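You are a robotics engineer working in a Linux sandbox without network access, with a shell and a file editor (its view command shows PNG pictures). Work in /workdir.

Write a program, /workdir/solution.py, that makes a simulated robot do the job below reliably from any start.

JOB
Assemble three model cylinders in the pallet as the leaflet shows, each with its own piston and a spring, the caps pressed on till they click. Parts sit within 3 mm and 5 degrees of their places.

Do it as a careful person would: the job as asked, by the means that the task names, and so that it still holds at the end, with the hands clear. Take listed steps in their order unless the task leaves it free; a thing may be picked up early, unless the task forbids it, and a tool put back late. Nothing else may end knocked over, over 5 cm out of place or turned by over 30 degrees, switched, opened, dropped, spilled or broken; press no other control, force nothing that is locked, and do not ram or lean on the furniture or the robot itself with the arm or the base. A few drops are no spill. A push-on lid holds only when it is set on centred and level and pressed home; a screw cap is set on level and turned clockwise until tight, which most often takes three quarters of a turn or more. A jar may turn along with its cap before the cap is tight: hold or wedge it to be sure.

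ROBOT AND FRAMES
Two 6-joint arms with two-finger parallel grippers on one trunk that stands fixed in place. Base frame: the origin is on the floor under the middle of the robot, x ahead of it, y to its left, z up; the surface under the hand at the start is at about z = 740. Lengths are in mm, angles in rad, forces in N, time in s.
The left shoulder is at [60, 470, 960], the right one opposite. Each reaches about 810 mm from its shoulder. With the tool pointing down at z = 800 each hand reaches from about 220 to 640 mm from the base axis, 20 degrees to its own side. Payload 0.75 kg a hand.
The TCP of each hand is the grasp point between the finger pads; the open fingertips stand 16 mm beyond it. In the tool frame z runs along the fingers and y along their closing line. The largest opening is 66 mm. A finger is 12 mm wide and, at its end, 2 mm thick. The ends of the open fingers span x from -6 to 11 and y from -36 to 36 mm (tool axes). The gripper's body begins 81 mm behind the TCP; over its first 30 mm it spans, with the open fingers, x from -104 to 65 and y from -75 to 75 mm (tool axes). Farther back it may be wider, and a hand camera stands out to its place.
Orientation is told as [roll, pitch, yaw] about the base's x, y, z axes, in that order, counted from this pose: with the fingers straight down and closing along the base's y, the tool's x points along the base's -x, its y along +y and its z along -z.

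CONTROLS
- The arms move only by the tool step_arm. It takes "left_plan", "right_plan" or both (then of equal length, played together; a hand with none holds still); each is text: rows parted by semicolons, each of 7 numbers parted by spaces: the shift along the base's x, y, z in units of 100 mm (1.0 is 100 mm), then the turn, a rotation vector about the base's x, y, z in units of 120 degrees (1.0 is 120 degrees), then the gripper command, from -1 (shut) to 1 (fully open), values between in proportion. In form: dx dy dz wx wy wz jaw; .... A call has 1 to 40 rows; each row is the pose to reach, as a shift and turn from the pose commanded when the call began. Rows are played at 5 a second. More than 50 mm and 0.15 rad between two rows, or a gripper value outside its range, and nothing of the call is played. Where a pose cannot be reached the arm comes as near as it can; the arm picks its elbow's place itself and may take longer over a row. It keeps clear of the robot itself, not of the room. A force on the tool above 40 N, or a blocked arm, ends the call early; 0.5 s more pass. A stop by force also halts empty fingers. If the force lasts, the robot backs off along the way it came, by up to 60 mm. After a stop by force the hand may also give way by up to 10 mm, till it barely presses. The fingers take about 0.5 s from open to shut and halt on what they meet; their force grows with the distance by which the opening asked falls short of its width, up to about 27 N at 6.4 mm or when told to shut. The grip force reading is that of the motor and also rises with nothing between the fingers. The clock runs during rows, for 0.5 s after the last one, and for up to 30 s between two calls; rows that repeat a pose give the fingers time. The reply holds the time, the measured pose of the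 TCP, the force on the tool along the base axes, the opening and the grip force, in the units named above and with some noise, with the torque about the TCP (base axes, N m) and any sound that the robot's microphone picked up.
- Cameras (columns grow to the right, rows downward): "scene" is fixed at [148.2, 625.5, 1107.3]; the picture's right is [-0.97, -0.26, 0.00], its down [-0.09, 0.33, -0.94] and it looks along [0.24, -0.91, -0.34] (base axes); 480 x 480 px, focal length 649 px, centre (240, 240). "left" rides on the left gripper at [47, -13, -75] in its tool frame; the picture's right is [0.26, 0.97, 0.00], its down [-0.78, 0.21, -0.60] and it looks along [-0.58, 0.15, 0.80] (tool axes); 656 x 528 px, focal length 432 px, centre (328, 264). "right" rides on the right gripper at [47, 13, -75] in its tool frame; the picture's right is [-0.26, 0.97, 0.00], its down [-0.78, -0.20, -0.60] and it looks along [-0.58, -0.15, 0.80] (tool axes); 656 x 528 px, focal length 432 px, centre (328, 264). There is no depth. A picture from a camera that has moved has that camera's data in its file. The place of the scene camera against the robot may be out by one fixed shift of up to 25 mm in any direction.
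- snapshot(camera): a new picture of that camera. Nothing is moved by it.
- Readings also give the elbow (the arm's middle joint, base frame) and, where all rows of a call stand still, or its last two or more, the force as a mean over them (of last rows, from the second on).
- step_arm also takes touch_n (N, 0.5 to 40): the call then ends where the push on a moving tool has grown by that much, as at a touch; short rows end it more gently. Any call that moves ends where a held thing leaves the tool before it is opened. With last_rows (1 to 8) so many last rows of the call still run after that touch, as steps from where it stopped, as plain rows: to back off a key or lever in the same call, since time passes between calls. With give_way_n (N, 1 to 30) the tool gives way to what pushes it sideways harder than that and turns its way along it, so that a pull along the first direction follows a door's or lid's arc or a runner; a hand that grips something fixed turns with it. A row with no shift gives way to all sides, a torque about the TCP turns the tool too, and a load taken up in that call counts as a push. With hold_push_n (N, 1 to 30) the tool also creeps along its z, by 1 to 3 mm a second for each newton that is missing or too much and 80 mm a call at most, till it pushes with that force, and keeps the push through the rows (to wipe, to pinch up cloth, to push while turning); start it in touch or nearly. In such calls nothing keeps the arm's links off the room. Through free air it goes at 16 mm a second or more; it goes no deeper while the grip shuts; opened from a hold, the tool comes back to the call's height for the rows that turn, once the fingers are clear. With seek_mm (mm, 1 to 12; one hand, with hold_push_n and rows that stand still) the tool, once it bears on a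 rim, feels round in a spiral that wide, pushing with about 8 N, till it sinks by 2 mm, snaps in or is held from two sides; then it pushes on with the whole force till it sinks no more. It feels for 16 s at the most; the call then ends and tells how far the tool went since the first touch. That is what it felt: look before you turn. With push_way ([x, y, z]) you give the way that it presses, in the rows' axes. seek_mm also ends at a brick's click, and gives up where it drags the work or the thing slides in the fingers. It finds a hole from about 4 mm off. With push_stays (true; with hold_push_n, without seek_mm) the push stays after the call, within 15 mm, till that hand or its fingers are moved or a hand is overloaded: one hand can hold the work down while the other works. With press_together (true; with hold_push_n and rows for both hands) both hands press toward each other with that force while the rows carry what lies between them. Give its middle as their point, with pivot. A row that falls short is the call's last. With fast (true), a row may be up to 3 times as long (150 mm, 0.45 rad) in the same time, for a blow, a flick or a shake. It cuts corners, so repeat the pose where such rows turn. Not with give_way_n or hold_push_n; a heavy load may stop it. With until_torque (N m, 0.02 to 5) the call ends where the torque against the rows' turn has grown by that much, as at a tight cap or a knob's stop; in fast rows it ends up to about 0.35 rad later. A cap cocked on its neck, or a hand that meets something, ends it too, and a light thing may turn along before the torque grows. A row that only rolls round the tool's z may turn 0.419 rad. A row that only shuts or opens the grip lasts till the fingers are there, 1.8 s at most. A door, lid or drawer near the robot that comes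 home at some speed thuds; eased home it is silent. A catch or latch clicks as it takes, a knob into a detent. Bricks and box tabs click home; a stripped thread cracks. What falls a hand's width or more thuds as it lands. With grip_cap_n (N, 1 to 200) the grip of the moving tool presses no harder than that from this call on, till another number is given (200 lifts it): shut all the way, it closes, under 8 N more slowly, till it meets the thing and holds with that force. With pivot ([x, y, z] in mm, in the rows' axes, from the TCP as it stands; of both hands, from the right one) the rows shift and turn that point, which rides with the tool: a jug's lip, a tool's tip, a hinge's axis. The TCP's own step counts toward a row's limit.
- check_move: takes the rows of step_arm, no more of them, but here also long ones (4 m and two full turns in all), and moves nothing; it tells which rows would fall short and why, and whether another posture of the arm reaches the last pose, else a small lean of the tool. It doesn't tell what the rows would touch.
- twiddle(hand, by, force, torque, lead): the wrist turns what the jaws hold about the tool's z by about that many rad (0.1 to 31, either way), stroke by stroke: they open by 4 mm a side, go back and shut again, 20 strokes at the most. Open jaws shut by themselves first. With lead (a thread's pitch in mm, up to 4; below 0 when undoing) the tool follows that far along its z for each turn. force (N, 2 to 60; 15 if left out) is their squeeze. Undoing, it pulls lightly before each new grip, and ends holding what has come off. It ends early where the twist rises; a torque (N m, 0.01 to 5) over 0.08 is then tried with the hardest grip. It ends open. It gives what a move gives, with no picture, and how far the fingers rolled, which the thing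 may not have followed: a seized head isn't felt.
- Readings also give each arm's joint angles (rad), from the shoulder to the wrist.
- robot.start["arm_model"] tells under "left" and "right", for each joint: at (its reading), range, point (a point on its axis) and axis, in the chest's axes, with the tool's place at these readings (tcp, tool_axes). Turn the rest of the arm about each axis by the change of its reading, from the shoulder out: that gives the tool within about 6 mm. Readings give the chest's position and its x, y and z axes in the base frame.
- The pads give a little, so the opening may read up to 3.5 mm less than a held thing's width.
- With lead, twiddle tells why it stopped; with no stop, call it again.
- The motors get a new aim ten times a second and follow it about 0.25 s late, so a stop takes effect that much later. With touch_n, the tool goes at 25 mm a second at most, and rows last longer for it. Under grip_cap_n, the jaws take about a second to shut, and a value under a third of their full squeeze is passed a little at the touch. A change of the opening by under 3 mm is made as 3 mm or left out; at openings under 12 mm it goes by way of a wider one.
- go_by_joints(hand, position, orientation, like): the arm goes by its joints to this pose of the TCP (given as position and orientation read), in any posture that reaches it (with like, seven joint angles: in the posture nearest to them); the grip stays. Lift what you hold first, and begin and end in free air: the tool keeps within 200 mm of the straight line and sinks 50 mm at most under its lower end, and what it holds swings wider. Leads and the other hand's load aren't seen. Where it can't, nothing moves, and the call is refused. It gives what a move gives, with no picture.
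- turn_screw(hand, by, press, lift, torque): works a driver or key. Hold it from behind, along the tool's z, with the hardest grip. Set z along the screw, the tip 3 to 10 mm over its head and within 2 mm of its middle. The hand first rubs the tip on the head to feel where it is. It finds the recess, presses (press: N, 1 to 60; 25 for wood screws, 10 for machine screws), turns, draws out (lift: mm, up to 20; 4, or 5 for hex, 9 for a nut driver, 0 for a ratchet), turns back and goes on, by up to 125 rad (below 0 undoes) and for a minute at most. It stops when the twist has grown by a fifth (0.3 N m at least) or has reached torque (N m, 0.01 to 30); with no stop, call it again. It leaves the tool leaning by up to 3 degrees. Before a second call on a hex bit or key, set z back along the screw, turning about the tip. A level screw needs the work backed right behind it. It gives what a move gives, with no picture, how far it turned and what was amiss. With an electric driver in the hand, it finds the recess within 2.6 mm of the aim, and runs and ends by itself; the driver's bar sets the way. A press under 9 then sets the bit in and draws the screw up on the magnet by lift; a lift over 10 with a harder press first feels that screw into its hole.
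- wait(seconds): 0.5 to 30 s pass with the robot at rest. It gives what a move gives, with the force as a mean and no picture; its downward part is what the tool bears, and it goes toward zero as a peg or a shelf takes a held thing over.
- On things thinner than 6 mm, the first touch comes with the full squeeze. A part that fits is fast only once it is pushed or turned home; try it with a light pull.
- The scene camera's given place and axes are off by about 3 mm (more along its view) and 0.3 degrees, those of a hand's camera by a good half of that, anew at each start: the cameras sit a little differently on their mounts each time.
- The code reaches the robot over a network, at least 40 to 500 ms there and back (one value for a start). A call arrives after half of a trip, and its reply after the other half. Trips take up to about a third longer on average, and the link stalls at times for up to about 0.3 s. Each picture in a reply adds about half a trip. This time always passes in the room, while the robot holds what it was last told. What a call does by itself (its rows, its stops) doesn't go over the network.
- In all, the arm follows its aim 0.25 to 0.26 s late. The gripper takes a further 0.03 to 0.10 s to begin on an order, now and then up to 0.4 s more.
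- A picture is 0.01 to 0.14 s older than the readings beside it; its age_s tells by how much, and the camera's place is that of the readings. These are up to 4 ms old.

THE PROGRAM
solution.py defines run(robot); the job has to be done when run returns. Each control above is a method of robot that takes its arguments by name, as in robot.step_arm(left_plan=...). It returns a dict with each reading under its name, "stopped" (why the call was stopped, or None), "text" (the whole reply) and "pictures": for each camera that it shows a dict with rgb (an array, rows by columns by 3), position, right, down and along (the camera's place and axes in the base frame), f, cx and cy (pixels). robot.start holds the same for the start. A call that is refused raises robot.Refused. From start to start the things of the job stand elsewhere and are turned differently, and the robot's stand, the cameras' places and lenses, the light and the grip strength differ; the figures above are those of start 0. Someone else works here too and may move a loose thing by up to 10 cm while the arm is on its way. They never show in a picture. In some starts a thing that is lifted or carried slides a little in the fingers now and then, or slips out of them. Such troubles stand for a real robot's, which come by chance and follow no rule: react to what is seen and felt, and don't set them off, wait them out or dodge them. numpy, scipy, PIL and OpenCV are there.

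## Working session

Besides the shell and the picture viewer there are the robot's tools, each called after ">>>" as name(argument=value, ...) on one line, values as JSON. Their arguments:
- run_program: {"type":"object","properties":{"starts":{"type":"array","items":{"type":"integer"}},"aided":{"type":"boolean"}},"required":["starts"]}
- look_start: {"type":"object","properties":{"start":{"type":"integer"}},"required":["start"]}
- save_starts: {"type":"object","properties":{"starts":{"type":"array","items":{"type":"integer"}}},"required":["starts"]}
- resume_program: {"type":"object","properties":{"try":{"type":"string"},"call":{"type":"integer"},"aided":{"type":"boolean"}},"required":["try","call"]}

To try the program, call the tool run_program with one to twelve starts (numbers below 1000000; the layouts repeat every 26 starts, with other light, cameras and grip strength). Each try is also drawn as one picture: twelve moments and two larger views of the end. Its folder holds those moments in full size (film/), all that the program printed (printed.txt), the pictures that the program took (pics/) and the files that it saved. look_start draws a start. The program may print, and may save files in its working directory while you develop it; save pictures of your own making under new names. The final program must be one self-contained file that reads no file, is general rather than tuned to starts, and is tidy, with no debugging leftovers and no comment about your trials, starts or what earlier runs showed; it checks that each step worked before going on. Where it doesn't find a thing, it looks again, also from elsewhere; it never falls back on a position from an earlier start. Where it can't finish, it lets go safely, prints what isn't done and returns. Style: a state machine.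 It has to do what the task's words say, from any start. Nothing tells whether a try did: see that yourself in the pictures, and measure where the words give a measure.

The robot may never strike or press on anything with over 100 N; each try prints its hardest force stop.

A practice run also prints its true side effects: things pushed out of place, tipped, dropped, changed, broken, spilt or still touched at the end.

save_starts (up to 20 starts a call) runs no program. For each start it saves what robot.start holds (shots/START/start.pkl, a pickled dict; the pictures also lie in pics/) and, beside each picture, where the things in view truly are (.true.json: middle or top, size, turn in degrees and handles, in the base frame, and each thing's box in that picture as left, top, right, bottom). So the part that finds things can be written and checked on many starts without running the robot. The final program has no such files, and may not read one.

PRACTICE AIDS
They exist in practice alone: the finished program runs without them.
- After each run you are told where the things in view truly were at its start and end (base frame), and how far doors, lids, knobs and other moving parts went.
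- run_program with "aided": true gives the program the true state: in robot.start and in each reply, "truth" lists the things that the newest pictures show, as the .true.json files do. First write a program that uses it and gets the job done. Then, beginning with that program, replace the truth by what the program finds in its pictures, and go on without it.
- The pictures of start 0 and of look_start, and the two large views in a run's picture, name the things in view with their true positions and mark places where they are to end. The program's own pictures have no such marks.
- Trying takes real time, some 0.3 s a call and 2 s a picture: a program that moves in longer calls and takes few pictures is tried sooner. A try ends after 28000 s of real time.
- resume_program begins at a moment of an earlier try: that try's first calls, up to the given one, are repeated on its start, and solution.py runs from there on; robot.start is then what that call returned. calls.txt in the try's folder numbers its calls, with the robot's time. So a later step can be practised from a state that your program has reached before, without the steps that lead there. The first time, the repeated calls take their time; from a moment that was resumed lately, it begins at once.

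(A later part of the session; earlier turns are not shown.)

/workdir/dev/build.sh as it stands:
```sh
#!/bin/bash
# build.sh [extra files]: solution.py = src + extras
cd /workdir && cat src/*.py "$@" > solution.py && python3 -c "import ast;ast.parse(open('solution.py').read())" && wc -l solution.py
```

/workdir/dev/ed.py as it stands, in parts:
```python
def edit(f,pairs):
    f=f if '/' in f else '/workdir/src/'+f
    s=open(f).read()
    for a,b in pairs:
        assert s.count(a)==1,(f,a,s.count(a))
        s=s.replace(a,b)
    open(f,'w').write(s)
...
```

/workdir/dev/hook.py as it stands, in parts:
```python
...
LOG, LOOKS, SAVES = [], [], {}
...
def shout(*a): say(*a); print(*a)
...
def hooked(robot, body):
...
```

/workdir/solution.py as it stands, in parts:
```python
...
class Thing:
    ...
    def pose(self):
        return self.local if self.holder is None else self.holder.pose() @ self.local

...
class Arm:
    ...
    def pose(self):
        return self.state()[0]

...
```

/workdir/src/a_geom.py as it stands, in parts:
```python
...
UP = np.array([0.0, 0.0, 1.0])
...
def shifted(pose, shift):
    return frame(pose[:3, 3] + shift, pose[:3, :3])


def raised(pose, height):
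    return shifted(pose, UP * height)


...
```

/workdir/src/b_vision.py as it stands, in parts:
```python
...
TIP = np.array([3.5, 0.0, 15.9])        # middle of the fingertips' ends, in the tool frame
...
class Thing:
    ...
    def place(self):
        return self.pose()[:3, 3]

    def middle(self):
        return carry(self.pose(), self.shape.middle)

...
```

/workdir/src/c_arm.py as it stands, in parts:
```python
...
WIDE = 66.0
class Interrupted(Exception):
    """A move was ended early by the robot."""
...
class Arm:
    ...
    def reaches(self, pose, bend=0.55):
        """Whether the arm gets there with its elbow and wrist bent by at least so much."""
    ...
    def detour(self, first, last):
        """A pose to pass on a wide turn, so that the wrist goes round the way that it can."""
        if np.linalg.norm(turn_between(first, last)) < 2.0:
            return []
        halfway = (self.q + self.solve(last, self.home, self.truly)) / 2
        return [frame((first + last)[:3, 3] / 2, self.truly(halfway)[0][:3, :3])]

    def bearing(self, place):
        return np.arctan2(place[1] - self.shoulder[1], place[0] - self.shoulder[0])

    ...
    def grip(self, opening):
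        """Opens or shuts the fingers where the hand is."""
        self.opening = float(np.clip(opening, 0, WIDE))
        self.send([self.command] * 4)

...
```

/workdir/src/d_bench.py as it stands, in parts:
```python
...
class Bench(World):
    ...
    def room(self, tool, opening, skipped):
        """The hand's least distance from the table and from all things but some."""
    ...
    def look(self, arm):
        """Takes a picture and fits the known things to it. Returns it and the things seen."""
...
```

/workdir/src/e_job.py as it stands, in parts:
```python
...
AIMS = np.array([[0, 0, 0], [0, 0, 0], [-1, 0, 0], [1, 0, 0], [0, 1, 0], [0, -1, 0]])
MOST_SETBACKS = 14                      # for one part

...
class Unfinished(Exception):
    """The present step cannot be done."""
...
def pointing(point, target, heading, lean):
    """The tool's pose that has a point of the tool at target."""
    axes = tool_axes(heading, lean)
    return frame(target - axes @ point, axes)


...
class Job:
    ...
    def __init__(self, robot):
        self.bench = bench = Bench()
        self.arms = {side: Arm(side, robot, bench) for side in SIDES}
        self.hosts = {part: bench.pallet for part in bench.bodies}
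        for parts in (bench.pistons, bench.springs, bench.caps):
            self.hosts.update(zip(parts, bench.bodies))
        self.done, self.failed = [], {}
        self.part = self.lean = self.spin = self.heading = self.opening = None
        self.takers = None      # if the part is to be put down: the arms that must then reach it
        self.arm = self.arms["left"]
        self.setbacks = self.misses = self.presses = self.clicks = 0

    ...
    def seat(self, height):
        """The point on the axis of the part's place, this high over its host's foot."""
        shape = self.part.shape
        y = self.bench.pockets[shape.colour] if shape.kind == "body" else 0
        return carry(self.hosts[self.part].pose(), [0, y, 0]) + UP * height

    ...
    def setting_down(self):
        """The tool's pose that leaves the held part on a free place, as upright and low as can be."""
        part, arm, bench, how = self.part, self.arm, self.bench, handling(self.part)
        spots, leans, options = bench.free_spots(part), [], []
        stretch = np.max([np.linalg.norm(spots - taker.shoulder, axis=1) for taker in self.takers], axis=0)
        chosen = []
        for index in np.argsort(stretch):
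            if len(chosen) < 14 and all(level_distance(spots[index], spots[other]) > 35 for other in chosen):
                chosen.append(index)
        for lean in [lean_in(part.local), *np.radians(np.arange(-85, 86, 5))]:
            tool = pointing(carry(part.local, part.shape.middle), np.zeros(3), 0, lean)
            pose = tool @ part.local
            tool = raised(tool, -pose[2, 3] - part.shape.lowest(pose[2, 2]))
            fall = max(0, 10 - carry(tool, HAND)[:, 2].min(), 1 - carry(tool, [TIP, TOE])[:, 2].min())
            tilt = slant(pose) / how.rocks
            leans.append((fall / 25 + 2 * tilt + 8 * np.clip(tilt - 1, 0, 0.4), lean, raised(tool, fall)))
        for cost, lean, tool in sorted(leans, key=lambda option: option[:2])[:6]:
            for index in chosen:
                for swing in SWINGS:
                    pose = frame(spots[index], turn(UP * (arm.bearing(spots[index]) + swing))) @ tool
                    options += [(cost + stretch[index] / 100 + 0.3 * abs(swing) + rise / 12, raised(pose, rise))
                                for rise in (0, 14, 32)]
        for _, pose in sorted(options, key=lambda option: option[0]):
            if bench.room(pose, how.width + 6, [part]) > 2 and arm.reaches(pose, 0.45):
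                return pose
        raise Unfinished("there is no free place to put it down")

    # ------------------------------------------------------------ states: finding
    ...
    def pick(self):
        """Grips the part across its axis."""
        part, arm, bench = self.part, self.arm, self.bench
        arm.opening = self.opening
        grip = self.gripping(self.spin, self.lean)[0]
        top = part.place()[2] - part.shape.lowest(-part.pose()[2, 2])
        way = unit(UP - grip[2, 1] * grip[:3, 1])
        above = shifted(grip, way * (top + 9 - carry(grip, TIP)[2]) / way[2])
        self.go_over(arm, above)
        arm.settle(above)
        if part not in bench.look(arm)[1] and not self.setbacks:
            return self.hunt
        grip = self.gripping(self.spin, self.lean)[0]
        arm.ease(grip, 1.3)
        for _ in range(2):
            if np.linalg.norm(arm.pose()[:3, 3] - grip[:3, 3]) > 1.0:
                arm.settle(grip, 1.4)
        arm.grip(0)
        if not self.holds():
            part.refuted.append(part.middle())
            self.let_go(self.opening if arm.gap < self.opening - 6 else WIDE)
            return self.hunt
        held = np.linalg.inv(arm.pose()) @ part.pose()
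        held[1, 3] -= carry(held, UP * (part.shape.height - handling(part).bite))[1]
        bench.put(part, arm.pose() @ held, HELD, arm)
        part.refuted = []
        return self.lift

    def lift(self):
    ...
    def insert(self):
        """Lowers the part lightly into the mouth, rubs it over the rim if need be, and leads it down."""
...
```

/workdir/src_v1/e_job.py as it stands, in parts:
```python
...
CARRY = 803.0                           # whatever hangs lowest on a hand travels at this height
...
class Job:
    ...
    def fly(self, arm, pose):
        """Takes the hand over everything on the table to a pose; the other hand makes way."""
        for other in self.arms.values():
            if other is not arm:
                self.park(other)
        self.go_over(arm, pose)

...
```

```bash
cd /workdir; cat src/b_vision.py; cat dev/x4.py; cat dev/ed.py
```

```text
# ---------------------------------------------------------------- pictures

TIP = np.array([3.5, 0.0, 15.9])        # middle of the fingertips' ends, in the tool frame
TOE = np.array([7.0, 0.0, 15.9])        # their lowest corner, when the hand leans


def camera_pose(shot):
    return frame(shot["position"], squared(np.c_[shot["right"], shot["down"], shot["along"]]))


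def finger_edges(gap):
    """The fingers' outline in the tool frame; the last column tells the brighter side."""
    edges = []
    for sign in (1, -1):
        def at(x, out, z):
            return np.array([x, sign * (gap / 2 + out), z])
        edges += [line(at(7.0, 0, 15.9), at(0.0, 0, 15.9), 0.9, -sign),
                  line(at(-2.1, 0.2, 13.9), at(-16, 4.02, -25), 1.7, -sign),
                  line(at(8.8, 3.4, 13.7), at(14.75, 15.4, -15), 1.3, sign)]
    return np.vstack(edges)


class Picture:
    """One hand camera picture, with its edges and colours."""

    def __init__(self, shot):
        self.f, self.centre = shot["f"], np.array([shot["cx"], shot["cy"]]) - 0.5
        self.rgb = cv2.GaussianBlur(np.asarray(shot["rgb"], np.float32), (0, 0), 0.7)
        self.size = np.array(self.rgb.shape[1::-1])
        self.tone = 12 * np.sqrt(self.rgb + 25)
        self.free = np.ones(self.rgb.shape[:2], np.float32)
        self.fields, self.tints = {}, {}

    def project(self, camera, points):
        local = carry_back(camera, points)
        depth = np.maximum(local[..., 2:], 1.0)
        return self.centre + self.f * local[..., :2] / depth, local[..., 2]

    def normals(self, camera, points, tangents):
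        """Pixels, the curve's normals there, and pixels gained per mm of a point's shift."""
        pixels, depth = self.project(camera, points)
        along = unit(self.project(camera, points + 0.1 * tangents)[0] - pixels)
        normal = np.c_[along[:, 1], -along[:, 0]]
        pull = np.c_[normal * self.f, -((pixels - self.centre) * normal).sum(1)]
        return pixels, normal, pull / np.maximum(depth, 1.0)[:, None] @ camera[:3, :3].T

    def hide_fingers(self, mount, gap):
        hidden = np.zeros(self.rgb.shape[:2], np.uint8)
        corners = np.array([[8.4, 0, 16], [8.4, 2.5, 16], [13.5, 13, -9], [27, 24, -38],
                            [10, 60, -55], [-23, 6, -45], [-1.4, 0, 16]]) + [0, gap / 2, 0]
        for sign in (1, -1):
            cv2.fillPoly(hidden, [np.int32(self.project(mount, corners * [1, sign, 1])[0])], 1)
        self.free = 1 - cv2.dilate(hidden, np.ones((7, 7), np.uint8)).astype(np.float32)
        self.free[:3] = self.free[-3:] = self.free[:, :3] = self.free[:, -3:] = 0

    def cover(self, outlines):
        """A copy in which what lies within these outlines doesn't count."""
        covered = copy(self)
        covered.free, covered.fields, covered.tints = self.free.copy(), {}, {}
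        for pixels in outlines:
            cv2.fillConvexPoly(covered.free, cv2.convexHull(np.int32(pixels)), 0.0)
            cv2.polylines(covered.free, [cv2.convexHull(np.int32(pixels))], True, 0.0, 5)
        return covered

    def pick(self, image, pixels):
        whole = np.clip(np.rint(pixels), 0, self.size - 1).astype(np.int32)
        return image[whole[..., 1], whole[..., 0]]

    def field(self, blur):
        """Edge direction as a doubled angle, of length 1 on a clear edge, and the free area."""
        if blur not in self.fields:
            tone = cv2.GaussianBlur(self.tone, (0, 0), 0.5 + blur / 4)
            dx, dy = (cv2.Sobel(tone, -1, a, 1 - a) / 8 for a in (1, 0))
            xx, xy, yy = (dx * dx).sum(2), (dx * dy).sum(2), (dy * dy).sum(2)
            floor = 3.0 + 4 * np.median(xx + yy)
            field = np.dstack([xx - yy, 2 * xy]) * (self.free / (xx + yy + floor))[..., None]
            self.fields[blur] = np.dstack([cv2.GaussianBlur(field, (0, 0), blur), self.free])
        return self.fields[blur]

    def tint(self, colour):
        """1 where the picture has this colour."""
        if not self.tints:
            red, green, blue = np.moveaxis(self.rgb + 4, 2, 0)
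            top, low = self.rgb.max(2) + 4, self.rgb.min(2) + 4
            light = np.percentile(top[self.free > 0], 90)
            plain = low > 0.66 * top
            ripple = cv2.GaussianBlur(np.abs(cv2.Laplacian(cv2.GaussianBlur(self.tone.mean(2), (0, 0), 0.8), -1)), (0, 0), 2.5)
            self.tints = {
                "red": (red > 1.7 * green) & (red > 1.6 * blue) & (green < 1.45 * blue) & (red > 60),
                "black": (top < 0.42 * light) & (top - low < 24),
                "silver": plain & (top > 0.42 * light),
                "wire": ripple > 0.6 + 2 * np.median(ripple),
                "cyan": (blue > 1.45 * red) & (green > 1.25 * red) & (blue > 0.5 * light),
                "blue": (blue > 1.25 * red) & (blue > 1.15 * green),
                "green": (green > 1.2 * red) & (green > 1.2 * blue)}
            self.tints = {name: mask * self.free for name, mask in self.tints.items()}
        return self.tints[colour]

    def outlined(self, pixels, colour, width):
        """Which pixels have enough edges of this colour round them to lie on a thing so wide."""
        edges = np.linalg.norm(self.field(2.5)[..., :2], axis=2) * cv2.dilate(self.tint(colour), np.ones((5, 5)))
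        return self.pick(cv2.blur(edges, (int(width), int(width))), pixels) > 2.0 / width

    def edges(self, pixels, normal, span, brighter=None):
        """Where the best edge within span pixels lies along each normal, and how strong it is."""
        steps = np.arange(-span - 1, span + 1.01, 0.5)
        path = pixels[:, None] + steps[None, :, None] * normal[:, None]
        along = np.c_[-normal[:, 1], normal[:, 0]][:, None]
        profile = 0
        for offset in (-1.5, 0, 1.5):
            where = (path + offset * along).astype(np.float32)
            profile = profile + cv2.remap(self.rgb, where[..., 0], where[..., 1], cv2.INTER_LINEAR,
                                          borderMode=cv2.BORDER_REPLICATE) / 3
        slope = profile[:, 2:] - profile[:, :-2]
        if brighter is None:
            strength = np.linalg.norm(slope, axis=2)
        else:
            strength = np.maximum(0, slope.sum(2) * brighter[:, None]) / 1.7
        before, here, after, steps = strength[:, :-2], strength[:, 1:-1], strength[:, 2:], steps[2:-2]
        merit = ((here >= before) & (here > after)) * np.sqrt(here) * np.exp(-(steps / span) ** 2)
        best = np.arange(len(pixels)), merit.argmax(1)
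        bend = np.minimum(before[best] - 2 * here[best] + after[best], -1e-6)
        offset = steps[best[1]] + np.clip(0.25 * (before[best] - after[best]) / bend, -0.3, 0.3)
        return pixels + offset[:, None] * normal, here[best] * (merit[best] > 0)

    def scores(self, camera, curve, patch, shifts, blur):
        """How well an outline (and the colour of a patch) fits at each of some shifts."""
        middle = shifts.mean(0)
        normal = self.normals(camera, curve[:, :3] + middle, curve[:, 3:6])[1]
        double = np.c_[normal[:, 0] ** 2 - normal[:, 1] ** 2, 2 * normal[:, 0] * normal[:, 1]]
        moved = np.float32(shifts @ camera[:3, :3]).T[:, :, None]

        def under(image, points):
            x, y, z = np.float32(carry_back(camera, points)).T[:, None] + moved
            zoom = np.float32(self.f) / np.maximum(z, 1)
            return cv2.remap(image, x * zoom + np.float32(self.centre[0]),
                             y * zoom + np.float32(self.centre[1]), cv2.INTER_NEAREST)

        weight = np.abs(curve[:, 6])
        found = under(self.field(blur), curve[:, :3]).reshape(len(shifts), -1)
        fitting = found @ np.float32(np.c_[double * weight[:, None], 0 * weight].ravel())
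        score = fitting / np.maximum(found[:, 2::3] @ np.float32(weight), 0.6 * weight.sum())
        if patch.colour:
            share = (under(self.tint(patch.colour), patch.points).sum(1)
                     / np.maximum(under(self.free, patch.points).sum(1), 1))
            score = score * patch.gain * np.clip(1 - (patch.needed - share) / (1.2 - patch.needed), 0, 1)
        return score

    def fit_mount(self, given, gap):
        """The camera's true place on the hand, from the fingers' outline, or None."""
        edges = finger_edges(gap)
        twist, spread = np.zeros(6), np.array([3, 3, 4, 0.005, 0.005, 0.005])
        for span in (22, 12, 6, 3):
            pixels, normal, _ = self.normals(nudged(given, twist), edges[:, :3], edges[:, 3:6])
            found, strength = self.edges(pixels, normal, span, edges[:, 6])

            def misfit(scaled):
                seen = self.project(nudged(given, scaled * spread), edges[:, :3])[0]
                return np.r_[((seen - found) * normal).sum(1)[strength > 6], scaled]
            result = least_squares(misfit, twist / spread, loss="soft_l1", f_scale=0.3)
            twist = result.x * spread
        return nudged(given, twist) if (np.abs(result.fun) < 0.6).sum() > 0.7 * len(edges) else None


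# ---------------------------------------------------------------- what is known of the room

RESTING = np.array([30, 30, 0.1, 0.001, 0.001, 0.1])    # doubt about a thing that stands level
SEEN, FOUND = 0.3, 0.35     # least score of a thing where it is expected, and where it is not


class Thing:
    """A part, tray or pallet. Its pose is kept in the frame of its holder, if it has one."""

    def __init__(self, name, shape, world):
        self.name, self.shape = name, shape
        self.local, self.holder = None, None
        self.last_place, self.refuted = None, []
        self.slot = world.enrol(self, np.zeros(6))

    def correct(self, change):
        if self.local is not None:
            self.local = nudged(self.local, change)

    def pose(self):
        return self.local if self.holder is None else self.holder.pose() @ self.local

    def place(self):
        return self.pose()[:3, 3]

    def middle(self):
        return carry(self.pose(), self.shape.middle)

    def forget(self):
        if self.local is not None:
            self.last_place, self.local, self.holder = self.middle(), None, None

    def held(self):
        return isinstance(self.holder, Arm)

    def sensitivity(self, size):
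        """The thing's twist per unit of each of the filter's states."""
        matrix = np.zeros((6, size))
        if self.holder is None:
            matrix[:, self.slot] = np.eye(6)
            return matrix
        holder = self.holder.pose()
        matrix[:, self.slot] = both(holder[:3, :3])
        return matrix + lever(self.place() - holder[:3, 3]) @ self.holder.sensitivity(size)


class World:
    """A Kalman filter over the arms' errors and the things' poses."""

    def __init__(self):
        self.members, self.things = [], []
        self.cov = np.zeros((0, 0))

    def enrol(self, member, spread):
        first = len(self.cov)
        self.cov = np.pad(self.cov, (0, len(spread)))
        slot = np.arange(first, len(self.cov))
        self.cov[slot, slot] = np.square(spread)
        self.members.append(member)
        return slot

    def add(self, name, shape):
        self.things.append(Thing(name, shape, self))
        return self.things[-1]

    def known(self):
        return [thing for thing in self.things if thing.local is not None]

    def put(self, thing, pose, spread, holder=None):
        """Starts a thing's pose afresh."""
        thing.local = pose if holder is None else np.linalg.inv(holder.pose()) @ pose
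        thing.holder = holder
        self.cov[thing.slot, :] = self.cov[:, thing.slot] = 0
        self.loosen(thing, spread)

    def loosen(self, thing, spread):
        """Adds doubt, told along the base's axes."""
        axes = np.eye(6) if thing.holder is None else both(thing.holder.pose()[:3, :3])
        self.cov[np.ix_(thing.slot, thing.slot)] += axes.T @ np.diag(np.square(spread)) @ axes

    def remember(self):
        return self.cov.copy(), [dict(vars(member)) for member in self.members]

    def restore(self, memory):
        self.cov = memory[0].copy()
        for member, values in zip(self.members, memory[1]):
            vars(member).update(values)

    def narrow(self, matrix, spread):
        """Takes in that these sums of the states are about zero."""
        link = self.cov @ matrix.T
        self.cov = self.cov - link @ np.linalg.solve(matrix @ link + spread ** 2 * np.eye(len(matrix)), link.T)

    def fade(self, member, slot, values, spread, kept):
        """Lets some of a member's states drift back toward zero."""
        self.cov[slot, :] *= kept
        self.cov[:, slot] *= kept
        self.cov[slot, slot] += (1 - kept ** 2) * np.square(spread)
        change = np.zeros(len(self.cov))
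        change[slot] = (kept - 1) * values
        member.correct(change[member.slot])

    def relative(self, thing, arm):
        """The thing's twist as the hand sees it, per unit of each state."""
        size = len(self.cov)
        return (thing.sensitivity(size)
                - lever(thing.place() - arm.pose()[:3, 3]) @ arm.sensitivity(size))

    def doubt(self, thing, arm):
        matrix = self.relative(thing, arm)
        return np.sqrt(np.maximum(np.diag(matrix @ self.cov @ matrix.T), 0))

    def outline(self, picture, camera, shape, pose, others=(), pixels_apart=7.0):
        """A shape's outline in its own frame, less what it or other things hide."""
        eye = carry_back(pose, camera[:3, 3])
        step = pixels_apart * np.linalg.norm(eye) / picture.f
        curve = np.vstack(shape.outline(eye, step))
        march = np.r_[0.9, 1.8, np.arange(3, 45, 2.0), np.arange(45, 120, 3.5)]
        rays = curve[:, None, :3] + march[:, None] * unit(eye - curve[:, None, :3])
        shown = ~shape.solid(rays[:, :24], -0.35).any(1)
        rays = carry(pose, rays)
        for other in others:
            near = np.linalg.norm(rays[:, ::4] - other.place(), axis=2).min(1) < other.shape.reach + 8
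            if near.any():
                shown[near] &= ~other.shape.solid(carry_back(other.pose(), rays[near]), 0.7).any(1)
        return curve[shown]

    def match(self, picture, camera, shape, pose, shifts, turns, blur, others=()):
        """The best of the pose's shifted and turned copies, and its score."""
        middle, best = shifted(pose, shifts.mean(0)), (pose, 0.0)
        curve = self.outline(picture, camera, shape, middle, others, 9.0)
        patch = shape.patch(carry_back(middle, camera[:3, 3]))
        for vector in turns if len(curve) > 5 else ():
            trial = nudged(pose, np.r_[0, 0, 0, vector])
            placed = np.c_[carry(trial, curve[:, :3]), curve[:, 3:6] @ trial[:3, :3].T, curve[:, 6]]
            score = picture.scores(camera, placed, patch._replace(points=carry(trial, patch.points)), shifts, blur)
            if score.max() > best[1]:
                best = (shifted(trial, shifts[score.argmax()]), float(score.max()))
        return best

    def in_view(self, picture, camera, shape, pose):
        """The share of a shape's outline that lies in the free part of the picture."""
        curve = np.vstack(shape.outline(carry_back(pose, camera[:3, 3]), 4.0))
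        pixels, depth = picture.project(camera, carry(pose, curve[:, :3]))
        return float(np.mean(picture.pick(picture.free, pixels) * (depth > 40) * (depth < 520)))

    def fit(self, picture, arm, guesses, span=4.0):
        """Takes in a picture. guesses maps each thing to use to its rough pose in it."""
        camera = arm.camera()
        curves, pixels = {}, {}
        for thing, guess in guesses.items():
            others = [other for other in self.known() if other is not thing]
            curve = self.outline(picture, camera, thing.shape, guess, others)
            where = picture.normals(camera, carry(guess, curve[:, :3]), curve[:, 3:6] @ guess[:3, :3].T)
            shown = (picture.pick(picture.free, where[0]) > 0) & (curve[:, 6] > 0)
            if shown.sum() > 5:
                curves[thing], pixels[thing] = curve[shown], (where[0][shown], where[1][shown])
        size = len(self.cov)
        total, agreed = np.zeros(size), {}
        weights = np.zeros((size, size))
        spans = [span * 0.7 ** k for k in range(8) if span * 0.7 ** k > 2.2] + [2.2, 2.0, 1.6]
        for stage, span in enumerate(spans if curves else ()):
            found = {thing: picture.edges(*pixels[thing], span) for thing in curves}
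            for again in range(3):
                weights, pull = np.zeros((size, size)), np.zeros(size)
                for thing, curve in curves.items():
                    pose, (edge, strength) = thing.pose(), found[thing]
                    points = carry(pose, curve[:, :3])
                    seen, normal, gain = picture.normals(arm.camera(), points, curve[:, 3:6] @ pose[:3, :3].T)
                    miss = ((edge - seen) * normal).sum(1)
                    doubtful = ((edge - pixels[thing][0]) * normal).sum(1) if stage + again == 0 else miss
                    weight = (curve[:, 6] * strength ** 2 / (strength ** 2 + 36)
                              / (1 + (3.5 * doubtful / span) ** 2) / 0.9 ** 2)
                    rows = np.c_[gain, np.cross(points - pose[:3, 3], gain)]
                    matrix = self.relative(thing, arm)
                    weights += matrix.T @ (rows.T @ (rows * weight[:, None])) @ matrix
                    pull += matrix.T @ (rows.T @ (weight * miss))
                    agreed[thing] = float(np.mean((np.abs(miss) < 0.9) & (strength > 3)))
                    if again == 2:
                        pixels[thing] = (seen, normal)
                step = np.linalg.solve(np.eye(size) + self.cov @ weights,
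                                       self.cov @ (pull + weights @ total)) - total
                for member in self.members:
                    member.correct(step[member.slot])
                total += step
        cov = np.linalg.solve(np.eye(size) + self.cov @ weights, self.cov)
        self.cov = (cov + cov.T) / 2
        return agreed
def run(robot):
    def body(job, spy):
        job.survey(); job.find_pallet(); b = job.bench
        plan = [(b.caps[0], 0), (b.caps[1], 0), (b.springs[0], 0), (b.springs[1], 0), (b.springs[2], 1), (b.caps[2], 2),
                (b.pistons[0], 0), (b.pistons[1], 1), (b.pistons[2], 1), (b.bodies[0], 0), (b.bodies[1], 1), (b.bodies[2], 1)]
        for part, how in plan:
            job.part = part; job.setbacks = 0
            if part.local is None: continue
            try:
                arm = job.arm = job.nearest(part.place())[0]; job.lean = np.radians(-22 if how else 10); job.opening = handling(part).width + 12; job.spot = np.zeros(3)
                if job.pick_heading(arm, job.lean, job.opening, 0.5) is None: job.lean = 0.0; say('lean 0')
                if job.pick_heading(arm, job.lean, job.opening, 0.5) is None: continue
                if job.approach() != job.pick or job.pick() != job.lift: continue
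                where = part.place()
                arm.travel(raised(arm.goal, 45), stride=10)
                if how:
                    where = job.free_spot([arm]) + [0, 0, 30 + 25 * how] if part in (b.springs[2], b.pistons[1], b.bodies[2], b.caps[2]) else where + [0, 0, 50]
                    job.go_over(arm, pointing(TIP, where + UP * 20, arm.bearing(where) - np.sign(arm.shoulder[1]) * 0.9, np.radians(50 + 8 * (how - 1))))
                arm.grip(WIDE); part.forget(); arm.travel(raised(arm.goal, 40))
                where = np.r_[where[:2], TABLE]
                for d, s in ((270, 0), (150, 0.6)):
                    job.now = 'drop'; job.inspect([arm], where, d, s)
                shout(part.name, how, len(LOG) - 1, where.round(), [(t['centre'], t['tilt']) for t in LOG[-1][2]['truth'] if part.shape.kind in t['name']])
            except Interrupted as e:
                shout('interrupted', e); part.forget()
        for arm, tray in zip(job.arms.values(), b.trays.values()):
            for p in (tray.place(), (tray.place() + b.pallet.place()) / 2 - [80, 0, 0]):
                for s in (0, -0.7): job.inspect([arm], p, 270, s)
    hooked(robot, body)
def edit(f,pairs):
    f=f if '/' in f else '/workdir/src/'+f
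    s=open(f).read()
    for a,b in pairs:
        assert s.count(a)==1,(f,a,s.count(a))
        s=s.replace(a,b)
    open(f,'w').write(s)
def swap(f,start,end,new):
    f=f if '/' in f else '/workdir/src/'+f
    s=open(f).read(); assert s.count(start)==1,(start,s.count(start)); i=s.index(start); j=len(s) if end is None else s.index(end,i+1)
    open(f,'w').write(s[:i]+new+s[j:])
```

```bash
cd /workdir; python3 - <<'E'
import sys; sys.path.insert(0,'dev')
from ed import *
edit('e_job.py',[
("MOST_SETBACKS = 14 ","MOST_SETBACKS = 20 "),
("""        raise Unfinished("there is no free place to put it down")
""","""        return self.taken_at
"""),
("""        self.takers = None      # if the part is to be put down: the arms that must then reach it
""","""        self.takers = None      # if the part is to be put down: the arms that must then reach it
        self.taken_at = None    # the tool's pose when it gripped the part
"""),
("""        if part not in bench.look(arm)[1] and not self.setbacks:
            return self.hunt
""","""        if part not in bench.look(arm)[1] and not part.refuted:
            part.refuted.append(part.middle())
            return self.hunt
"""),
("""        part.refuted = []
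        return self.lift
""","""        part.refuted, self.taken_at = [], grip
        return self.lift
"""),
])
E
dev/build.sh dev/hook.py; ls; ls runs 2>/dev/null | tail -5
```

```text
1953 solution.py
dev
pics
runs
shots
solution.py
src
src_v1
start0
012_start14
012_start2
012_start21
013_start12
013_start7
```

>>> run_program(starts=[0,1], aided=true)

```text
start 0: the program ran to its end; ended at 0 s after 0 calls; force stops 0; side effects: none; picture: runs/014_start0/film.png
truly, at the start (base frame, mm): wide-bore body middle [405.0, 50.0, 757.0], turned 90.0 degrees; wide piston middle [327.0, 114.0, 754.0], turned -178.0 degrees; narrow-bore body middle [405.0, 160.0, 757.0], turned 90.0 degrees; narrow piston middle [338.0, 50.0, 754.0], turned 90.0 degrees; return spring middle [338.0, -330.0, 751.0], turned 90.0 degrees; wide-bore body middle [405.0, 105.0, 757.0], turned 90.0 degrees; wide piston middle [338.0, 160.0, 754.0], turned 90.0 degrees; return spring middle [338.0, -385.0, 751.0], turned 90.0 degrees; cylinder cap middle [405.0, -385.0, 759.0], turned 90.0 degrees; cylinder cap middle [405.0, -440.0, 759.0], turned 90.0 degrees; cylinder cap middle [405.0, -330.0, 759.0], turned 90.0 degrees; assembly pallet middle [378.0, -140.0, 752.0], turned -90.0 degrees; upper coils middle [338.0, -330.0, 759.0], slid to 0.0 (shut 0.0, open 8.0); leaflet middle [612.0, -139.0, 873.0], turned -97.0 degrees; upper coils middle [338.0, -385.0, 759.0], slid to 0.0 (shut 0.0, open 8.0); blue parts tray middle [373.0, 105.0, 746.0], turned -90.0 degrees
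truly, at the end (base frame, mm): wide-bore body middle [405.0, 50.0, 757.0], turned 90.0 degrees; wide piston middle [327.0, 114.0, 754.0], turned -178.0 degrees; narrow-bore body middle [405.0, 160.0, 757.0], turned 90.0 degrees; narrow piston middle [338.0, 50.0, 754.0], turned 90.0 degrees; return spring middle [338.0, -330.0, 751.0], turned 90.0 degrees; wide-bore body middle [405.0, 105.0, 757.0], turned 90.0 degrees; wide piston middle [338.0, 160.0, 754.0], turned 90.0 degrees; return spring middle [338.0, -385.0, 751.0], turned 90.0 degrees; cylinder cap middle [405.0, -385.0, 759.0], turned 90.0 degrees; cylinder cap middle [405.0, -440.0, 759.0], turned 90.0 degrees; cylinder cap middle [405.0, -330.0, 759.0], turned 90.0 degrees; assembly pallet middle [378.0, -140.0, 752.0], turned -90.0 degrees; upper coils middle [338.0, -330.0, 759.0], slid to 0.0 (shut 0.0, open 8.0); leaflet middle [612.0, -139.0, 873.0], turned -97.0 degrees; upper coils middle [338.0, -385.0, 759.0], slid to 0.0 (shut 0.0, open 8.0); blue parts tray middle [373.0, 105.0, 746.0], turned -90.0 degrees
truly, parts that move: upper coils slides from 0 (shut) to 8 (open) mm: 0 at the start, 0 to 0 on the way, 0 at the end
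Traceback (most recent call last):
  File "solution.py", line 1936, in hooked
    try: body(job, spy)
         ~~~~^^^^^^^^^^
  File "solution.py", line 1953, in <lambda>
    hooked(robot, lambda job, spy: job.run())
                                   ~~~~~~~^^
  File "solution.py", line 1289, in run
    state = state()
  File "solution.py", line 1933, in g
    return f(*a)
  File "solution.py", line 1470, in survey
    picture = self.inspect([arm], point, 360)[1]
              ~~~~~~~~~~~~^^^^^^^^^^^^^^^^^^^
  File "solution.py", line 1335, in inspect
    self.fly(arm, pose)
    ~~~~~~~~^^^^^^^^^^^
  File "solution.py", line 1308, in fly
    self.park(other)
    ~~~~~~~~~^^^^^^^
  File "solution.py", line 1314, in park
    self.go_over(arm, pose)
    ~~~~~~~~~~~~^^^^^^^^^^^
  File "solution.py", line 1322, in go_over
    stops = [first] * (first[2, 3] > arm.goal[2, 3] + 3) + arm.detour(first, last)
            ~~~~~~~~^~~~~~~~~~~~~~~~~~~~~~~~~~~~~~~~~~~~
TypeError: can't multiply sequence by non-int of type 'numpy.bool'

calls 1 t 0 cpu 1

start 1: the program ran to its end; ended at 0 s after 0 calls; force stops 0; side effects: none; picture: runs/014_start1/film.png
truly, at the start (base frame, mm): wide-bore body middle [407.0, 102.0, 757.0], turned 94.0 degrees; wide piston middle [336.0, 152.0, 754.0], turned 94.0 degrees; narrow-bore body middle [398.0, 212.0, 757.0], turned 94.0 degrees; narrow piston middle [340.0, 97.0, 754.0], turned 94.0 degrees; return spring middle [338.0, -280.0, 751.0], turned 90.0 degrees; wide-bore body middle [403.0, 157.0, 757.0], turned 94.0 degrees; wide piston middle [332.0, 206.0, 754.0], turned 94.0 degrees; return spring middle [358.0, -344.0, 751.0], turned 11.0 degrees; cylinder cap middle [405.0, -335.0, 759.0], turned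 90.0 degrees; cylinder cap middle [405.0, -390.0, 759.0], turned 90.0 degrees; cylinder cap middle [405.0, -280.0, 759.0], turned 90.0 degrees; assembly pallet middle [378.0, -90.0, 752.0], turned -90.0 degrees; leaflet middle [585.0, -93.0, 873.0], turned -85.0 degrees; upper coils middle [338.0, -280.0, 759.0], slid to 0.0 (shut 0.0, open 8.0); upper coils middle [358.0, -344.0, 759.0], slid to 0.0 (shut 0.0, open 8.0); green parts tray middle [373.0, -335.0, 749.0], turned -90.0 degrees
truly, at the end (base frame, mm): wide-bore body middle [407.0, 102.0, 757.0], turned 94.0 degrees; wide piston middle [336.0, 152.0, 754.0], turned 94.0 degrees; narrow-bore body middle [398.0, 212.0, 757.0], turned 94.0 degrees; narrow piston middle [340.0, 97.0, 754.0], turned 94.0 degrees; return spring middle [338.0, -280.0, 751.0], turned 90.0 degrees; wide-bore body middle [403.0, 157.0, 757.0], turned 94.0 degrees; wide piston middle [332.0, 206.0, 754.0], turned 94.0 degrees; return spring middle [358.0, -344.0, 751.0], turned 11.0 degrees; cylinder cap middle [405.0, -335.0, 759.0], turned 90.0 degrees; cylinder cap middle [405.0, -390.0, 759.0], turned 90.0 degrees; cylinder cap middle [405.0, -280.0, 759.0], turned 90.0 degrees; assembly pallet middle [378.0, -90.0, 752.0], turned -90.0 degrees; leaflet middle [585.0, -93.0, 873.0], turned -85.0 degrees; upper coils middle [338.0, -280.0, 759.0], slid to 0.0 (shut 0.0, open 8.0); upper coils middle [358.0, -344.0, 759.0], slid to 0.0 (shut 0.0, open 8.0); green parts tray middle [373.0, -335.0, 749.0], turned -90.0 degrees
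truly, parts that move: upper coils slides from 0 (shut) to 8 (open) mm: 0 at the start, 0 to 0 on the way, 0 at the end
Traceback (most recent call last):
  File "solution.py", line 1936, in hooked
    try: body(job, spy)
         ~~~~^^^^^^^^^^
  File "solution.py", line 1953, in <lambda>
    hooked(robot, lambda job, spy: job.run())
                                   ~~~~~~~^^
  File "solution.py", line 1289, in run
    state = state()
  File "solution.py", line 1933, in g
    return f(*a)
  File "solution.py", line 1470, in survey
    picture = self.inspect([arm], point, 360)[1]
              ~~~~~~~~~~~~^^^^^^^^^^^^^^^^^^^
  File "solution.py", line 1335, in inspect
    self.fly(arm, pose)
    ~~~~~~~~^^^^^^^^^^^
  File "solution.py", line 1308, in fly
    self.park(other)
    ~~~~~~~~~^^^^^^^
  File "solution.py", line 1314, in park
    self.go_over(arm, pose)
    ~~~~~~~~~~~~^^^^^^^^^^^
  File "solution.py", line 1322, in go_over
    stops = [first] * (first[2, 3] > arm.goal[2, 3] + 3) + arm.detour(first, last)
            ~~~~~~~~^~~~~~~~~~~~~~~~~~~~~~~~~~~~~~~~~~~~
TypeError: can't multiply sequence by non-int of type 'numpy.bool'

calls 1 t 0 cpu 1
```

```bash
cd /workdir; python3 - <<'E'
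import sys; sys.path.insert(0,'dev')
from ed import *
edit('e_job.py',[
("""            stops = [first] * (first[2, 3] > arm.goal[2, 3] + 3) + arm.detour(first, last)
            stops += [last] * (last[2, 3] > pose[2, 3] + 3) + [pose]
""","""            stops = [*([first] if first[2, 3] > arm.goal[2, 3] + 3 else []), *arm.detour(first, last),
                     *([last] if last[2, 3] > pose[2, 3] + 3 else []), pose]
"""),
])
E
dev/build.sh dev/hook.py; python3 -m pyflakes solution.py 2>&1 | head
```

```text
1953 solution.py
python3.13: No module named pyflakes
```

>>> run_program(starts=[1], aided=true)

```text
start 1: the program ran to its end; ended at 1127 s after 361 calls; force stops 0; side effects: none; picture: runs/015_start1/film.png
truly, at the start (base frame, mm): wide-bore body middle [407.0, 102.0, 757.0], turned 94.0 degrees; wide piston middle [336.0, 152.0, 754.0], turned 94.0 degrees; narrow-bore body middle [398.0, 212.0, 757.0], turned 94.0 degrees; narrow piston middle [340.0, 97.0, 754.0], turned 94.0 degrees; return spring middle [338.0, -280.0, 751.0], turned 90.0 degrees; wide-bore body middle [403.0, 157.0, 757.0], turned 94.0 degrees; wide piston middle [332.0, 206.0, 754.0], turned 94.0 degrees; return spring middle [358.0, -344.0, 751.0], turned 11.0 degrees; cylinder cap middle [405.0, -335.0, 759.0], turned 90.0 degrees; cylinder cap middle [405.0, -390.0, 759.0], turned 90.0 degrees; cylinder cap middle [405.0, -280.0, 759.0], turned 90.0 degrees; assembly pallet middle [378.0, -90.0, 752.0], turned -90.0 degrees; leaflet middle [585.0, -93.0, 873.0], turned -85.0 degrees; upper coils middle [338.0, -280.0, 759.0], slid to 0.0 (shut 0.0, open 8.0); upper coils middle [358.0, -344.0, 759.0], slid to 0.0 (shut 0.0, open 8.0);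 green parts tray middle [373.0, -335.0, 749.0], turned -90.0 degrees
truly, at the end (base frame, mm): wide-bore body middle [378.0, -26.0, 767.0], turned 85.0 degrees; narrow-bore body middle [378.0, -90.0, 767.0], turned 83.0 degrees; wide-bore body middle [377.0, -154.0, 767.0], turned 24.0 degrees; wide piston middle [378.0, -27.0, 766.0], turned 83.0 degrees; cylinder cap middle [377.0, -154.0, 781.0], turned 113.0 degrees; cylinder cap middle [378.0, -90.0, 781.0], turned 128.0 degrees; cylinder cap middle [378.0, -26.0, 781.0], turned 116.0 degrees; green parts tray middle [372.0, -336.0, 749.0], turned -90.0 degrees; blue t-shirt middle [502.0, -619.0, 780.0], its own corners (two of the hem, then the upper outer ends) [[546.0, -678.0, 745.0], [498.0, -642.0, 745.0], [509.0, -520.0, 745.0], [585.0, -658.0, 745.0]], the middle of its top edge [495.0, -594.0, 801.0], 17% lying open; shirt basket middle [500.0, -615.0, 765.0], turned -90.0 degrees; blue parts tray middle [371.0, 154.0, 746.0], turned -86.0 degrees; assembly pallet middle [378.0, -90.0, 752.0], turned -90.0 degrees; leaflet middle [585.0, -93.0, 873.0], turned -85.0 degrees
truly, parts that move: upper coils slides from 0 (shut) to 8 (open) mm: 0 at the start, 0 to 2.5 on the way, 2.4 at the end
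   SETBACK #28 hunt red body: it is never where it seemed to be
   FALLEN #30 hunt 13s ([384.0, 104.0, 758.0], 0) [([377.0, 102.0, 757.0], 0)]
   FALLEN #32 examine 12s ([384.0, 103.0, 758.0], 0) [([377.0, 102.0, 757.0], 0)]
All three cylinders are assembled.
calls 362 t 1127 cpu 136
```

```bash
cd /workdir; grep -E "^(plan|insert|press)|glide|ease" runs/015_start1/log.txt | awk '{printf "%s\n", $0}' | grep -A3 -E "^insert" | grep -vE "^(--|plan|press)" | head -70
```

```text
insert #49 t=182 
   glide #50 err [ 0.5 -0.5  4.2] F3  off[ 0.5 -0.5 23.2] sl0.1
   ease #51 err [ 0.6 -1.3 -0.7] F8  off[-0.7  0.7 18.8] sl0.3
   ease #52 err [0.3 0.  2. ] F1  off[ 0.4  0.  15.5] sl0.2
insert #72 t=261 
   glide #73 err [ 0.4 -0.9  4.4] F2  off[ 0.6 -1.  23.4] sl0.3
   ease #74 err [ 0.8 -0.9  0.5] F4  off[-0.3  1.1 20. ] sl0.3
   ease #75 err [0.2 0.4 4.7] F3  off[ 0.3  0.5 18.2] sl0.3
insert #116 t=416 
   glide #117 err [-0.4  0.   1.5] F1  off[-0.3 -0.  20.5] sl0.1
   ease #118 err [-0.1  0.4  1.4] F1  off[-0.1  0.4 14.9] sl0.1
release #118 t=426 
insert #140 t=491 
   glide #141 err [ 1.7 -3.2  5.3] F2  off[ 1.9 -3.5 21.1] sl0.9
   ease #142 err [0.2 0.2 1.5] F1  off[-1.2  2.3 17.8] sl0.1
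   ease #143 err [-0.4  1.1  2.5] F1  off[-0.4  1.1 17. ] sl0.1
insert #163 t=569 
   glide #164 err [0.1 0.7 1.6] F1  off[ 0.2  0.8 17.4] sl0.2
   ease #165 err [ 0.5  0.6 -0.2] F1  off[ 0.6  0.7 14.3] sl0.2
release #165 t=579 
insert #187 t=648 
   glide #188 err [2.2 0.9 4.7] F5  off[ 2.4  1.2 20.5] sl0.7
   ease #189 err [0.8 1.3 0.9] F2  off[-0.8 -0.4 17.3] sl0.3
   ease #190 err [-0.7 -0.2 -1. ] F1  off[-1.  -0.2 13.5] sl0.5
insert #210 t=717 
   glide #211 err [ 0.3 -0.5  2.2] F0  off[ 0.3 -0.4 18. ] sl0.1
   ease #212 err [-0.2  0.   1.7] F3  off[-0.2  0.  15.2] sl0.1
release #212 t=728 
insert #231 t=783 
   glide #232 err [0.3 0.1 2.3] F0  off[ 0.3  0.2 18.1] sl0.3
   ease #233 err [0.4 0.3 0.1] F1  off[ 0.4  0.4 13.6] sl0.2
release #233 t=793 
insert #253 t=844 
   glide #254 err [ 0.5 -0.6  0.5] F1  off[ 0.5 -0.7 16.3] sl0.1
   ease #255 err [ 0.1 -0.1 -0.3] F1  off[-0.  -0.1 13.2] sl0.2
release #255 t=854 
insert #275 t=906 
   glide #276 err [-0.4 -0.1  1. ] F2  off[-0.3 -0.2 22.8] sl0.2
release #276 t=910 
insert #310 t=1002 
   glide #311 err [-0.7  0.7  1.6] F1  off[-0.7  0.8 23.4] sl0.2
release #311 t=1007 
insert #342 t=1081 
   glide #343 err [-0.6  1.   0.6] F1  off[-0.6  1.1 22.4] sl0.2
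release #343 t=1085 
```

```bash
cd /workdir; cat > dev/x5.py <<'E'
def run(robot):
    def body(job, spy):
        seed = int(abs(robot.start['left_position'][0]) * 10 + abs(robot.start['right_position'][1]) * 1000) + SALT
        rng = np.random.default_rng(seed); b = job.bench
        todo = {}
        for parts, modes in ((b.bodies, MODES[0]), (b.pistons, MODES[1]), (b.springs, MODES[2]), (b.caps, MODES[3])):
            for part, mode in zip(rng.permutation(parts), modes): todo[part] = mode
        bring = job.bring
        def bring2():
            part, arm = job.part, job.arm
            if part not in todo: return bring()
            mode = todo.pop(part)
            where = part.place() + (job.seat(0) - part.place()) * rng.uniform(0.1, 0.95) + np.r_[rng.uniform(-25, 25, 2), 0]
            where[2] = CARRY + 3
            pose = shifted(arm.goal, where - part.place())
            if mode == 'tilt':
                for k in range(40):
                    p = pointing(TIP, where + UP * 25, arm.bearing(where) + rng.uniform(-1.3, 1.3), np.radians(rng.uniform(45, 60)))
                    if arm.reaches(p, 0.35) and b.room(p, WIDE, [part]) > 5: pose = p; break
                else: mode = 'level'
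            if not arm.reaches(pose, 0.3): pose = raised(arm.goal, 30)
            job.fly(arm, pose)
            arm.grip(WIDE); arm.grip(0)
            shout('DROP #%d %s %s at' % (len(LOG) - 1, part.name, mode), part.middle().round())
            raise Interrupted('test')
        job.bring = bring2
        job.run()
    hooked(robot, body)
SALT = 0
MODES = (['tilt'], ['tilt'], ['tilt', 'level'], ['level', 'level'])
E
dev/build.sh dev/hook.py dev/x5.py
```

```text
1983 solution.py
```

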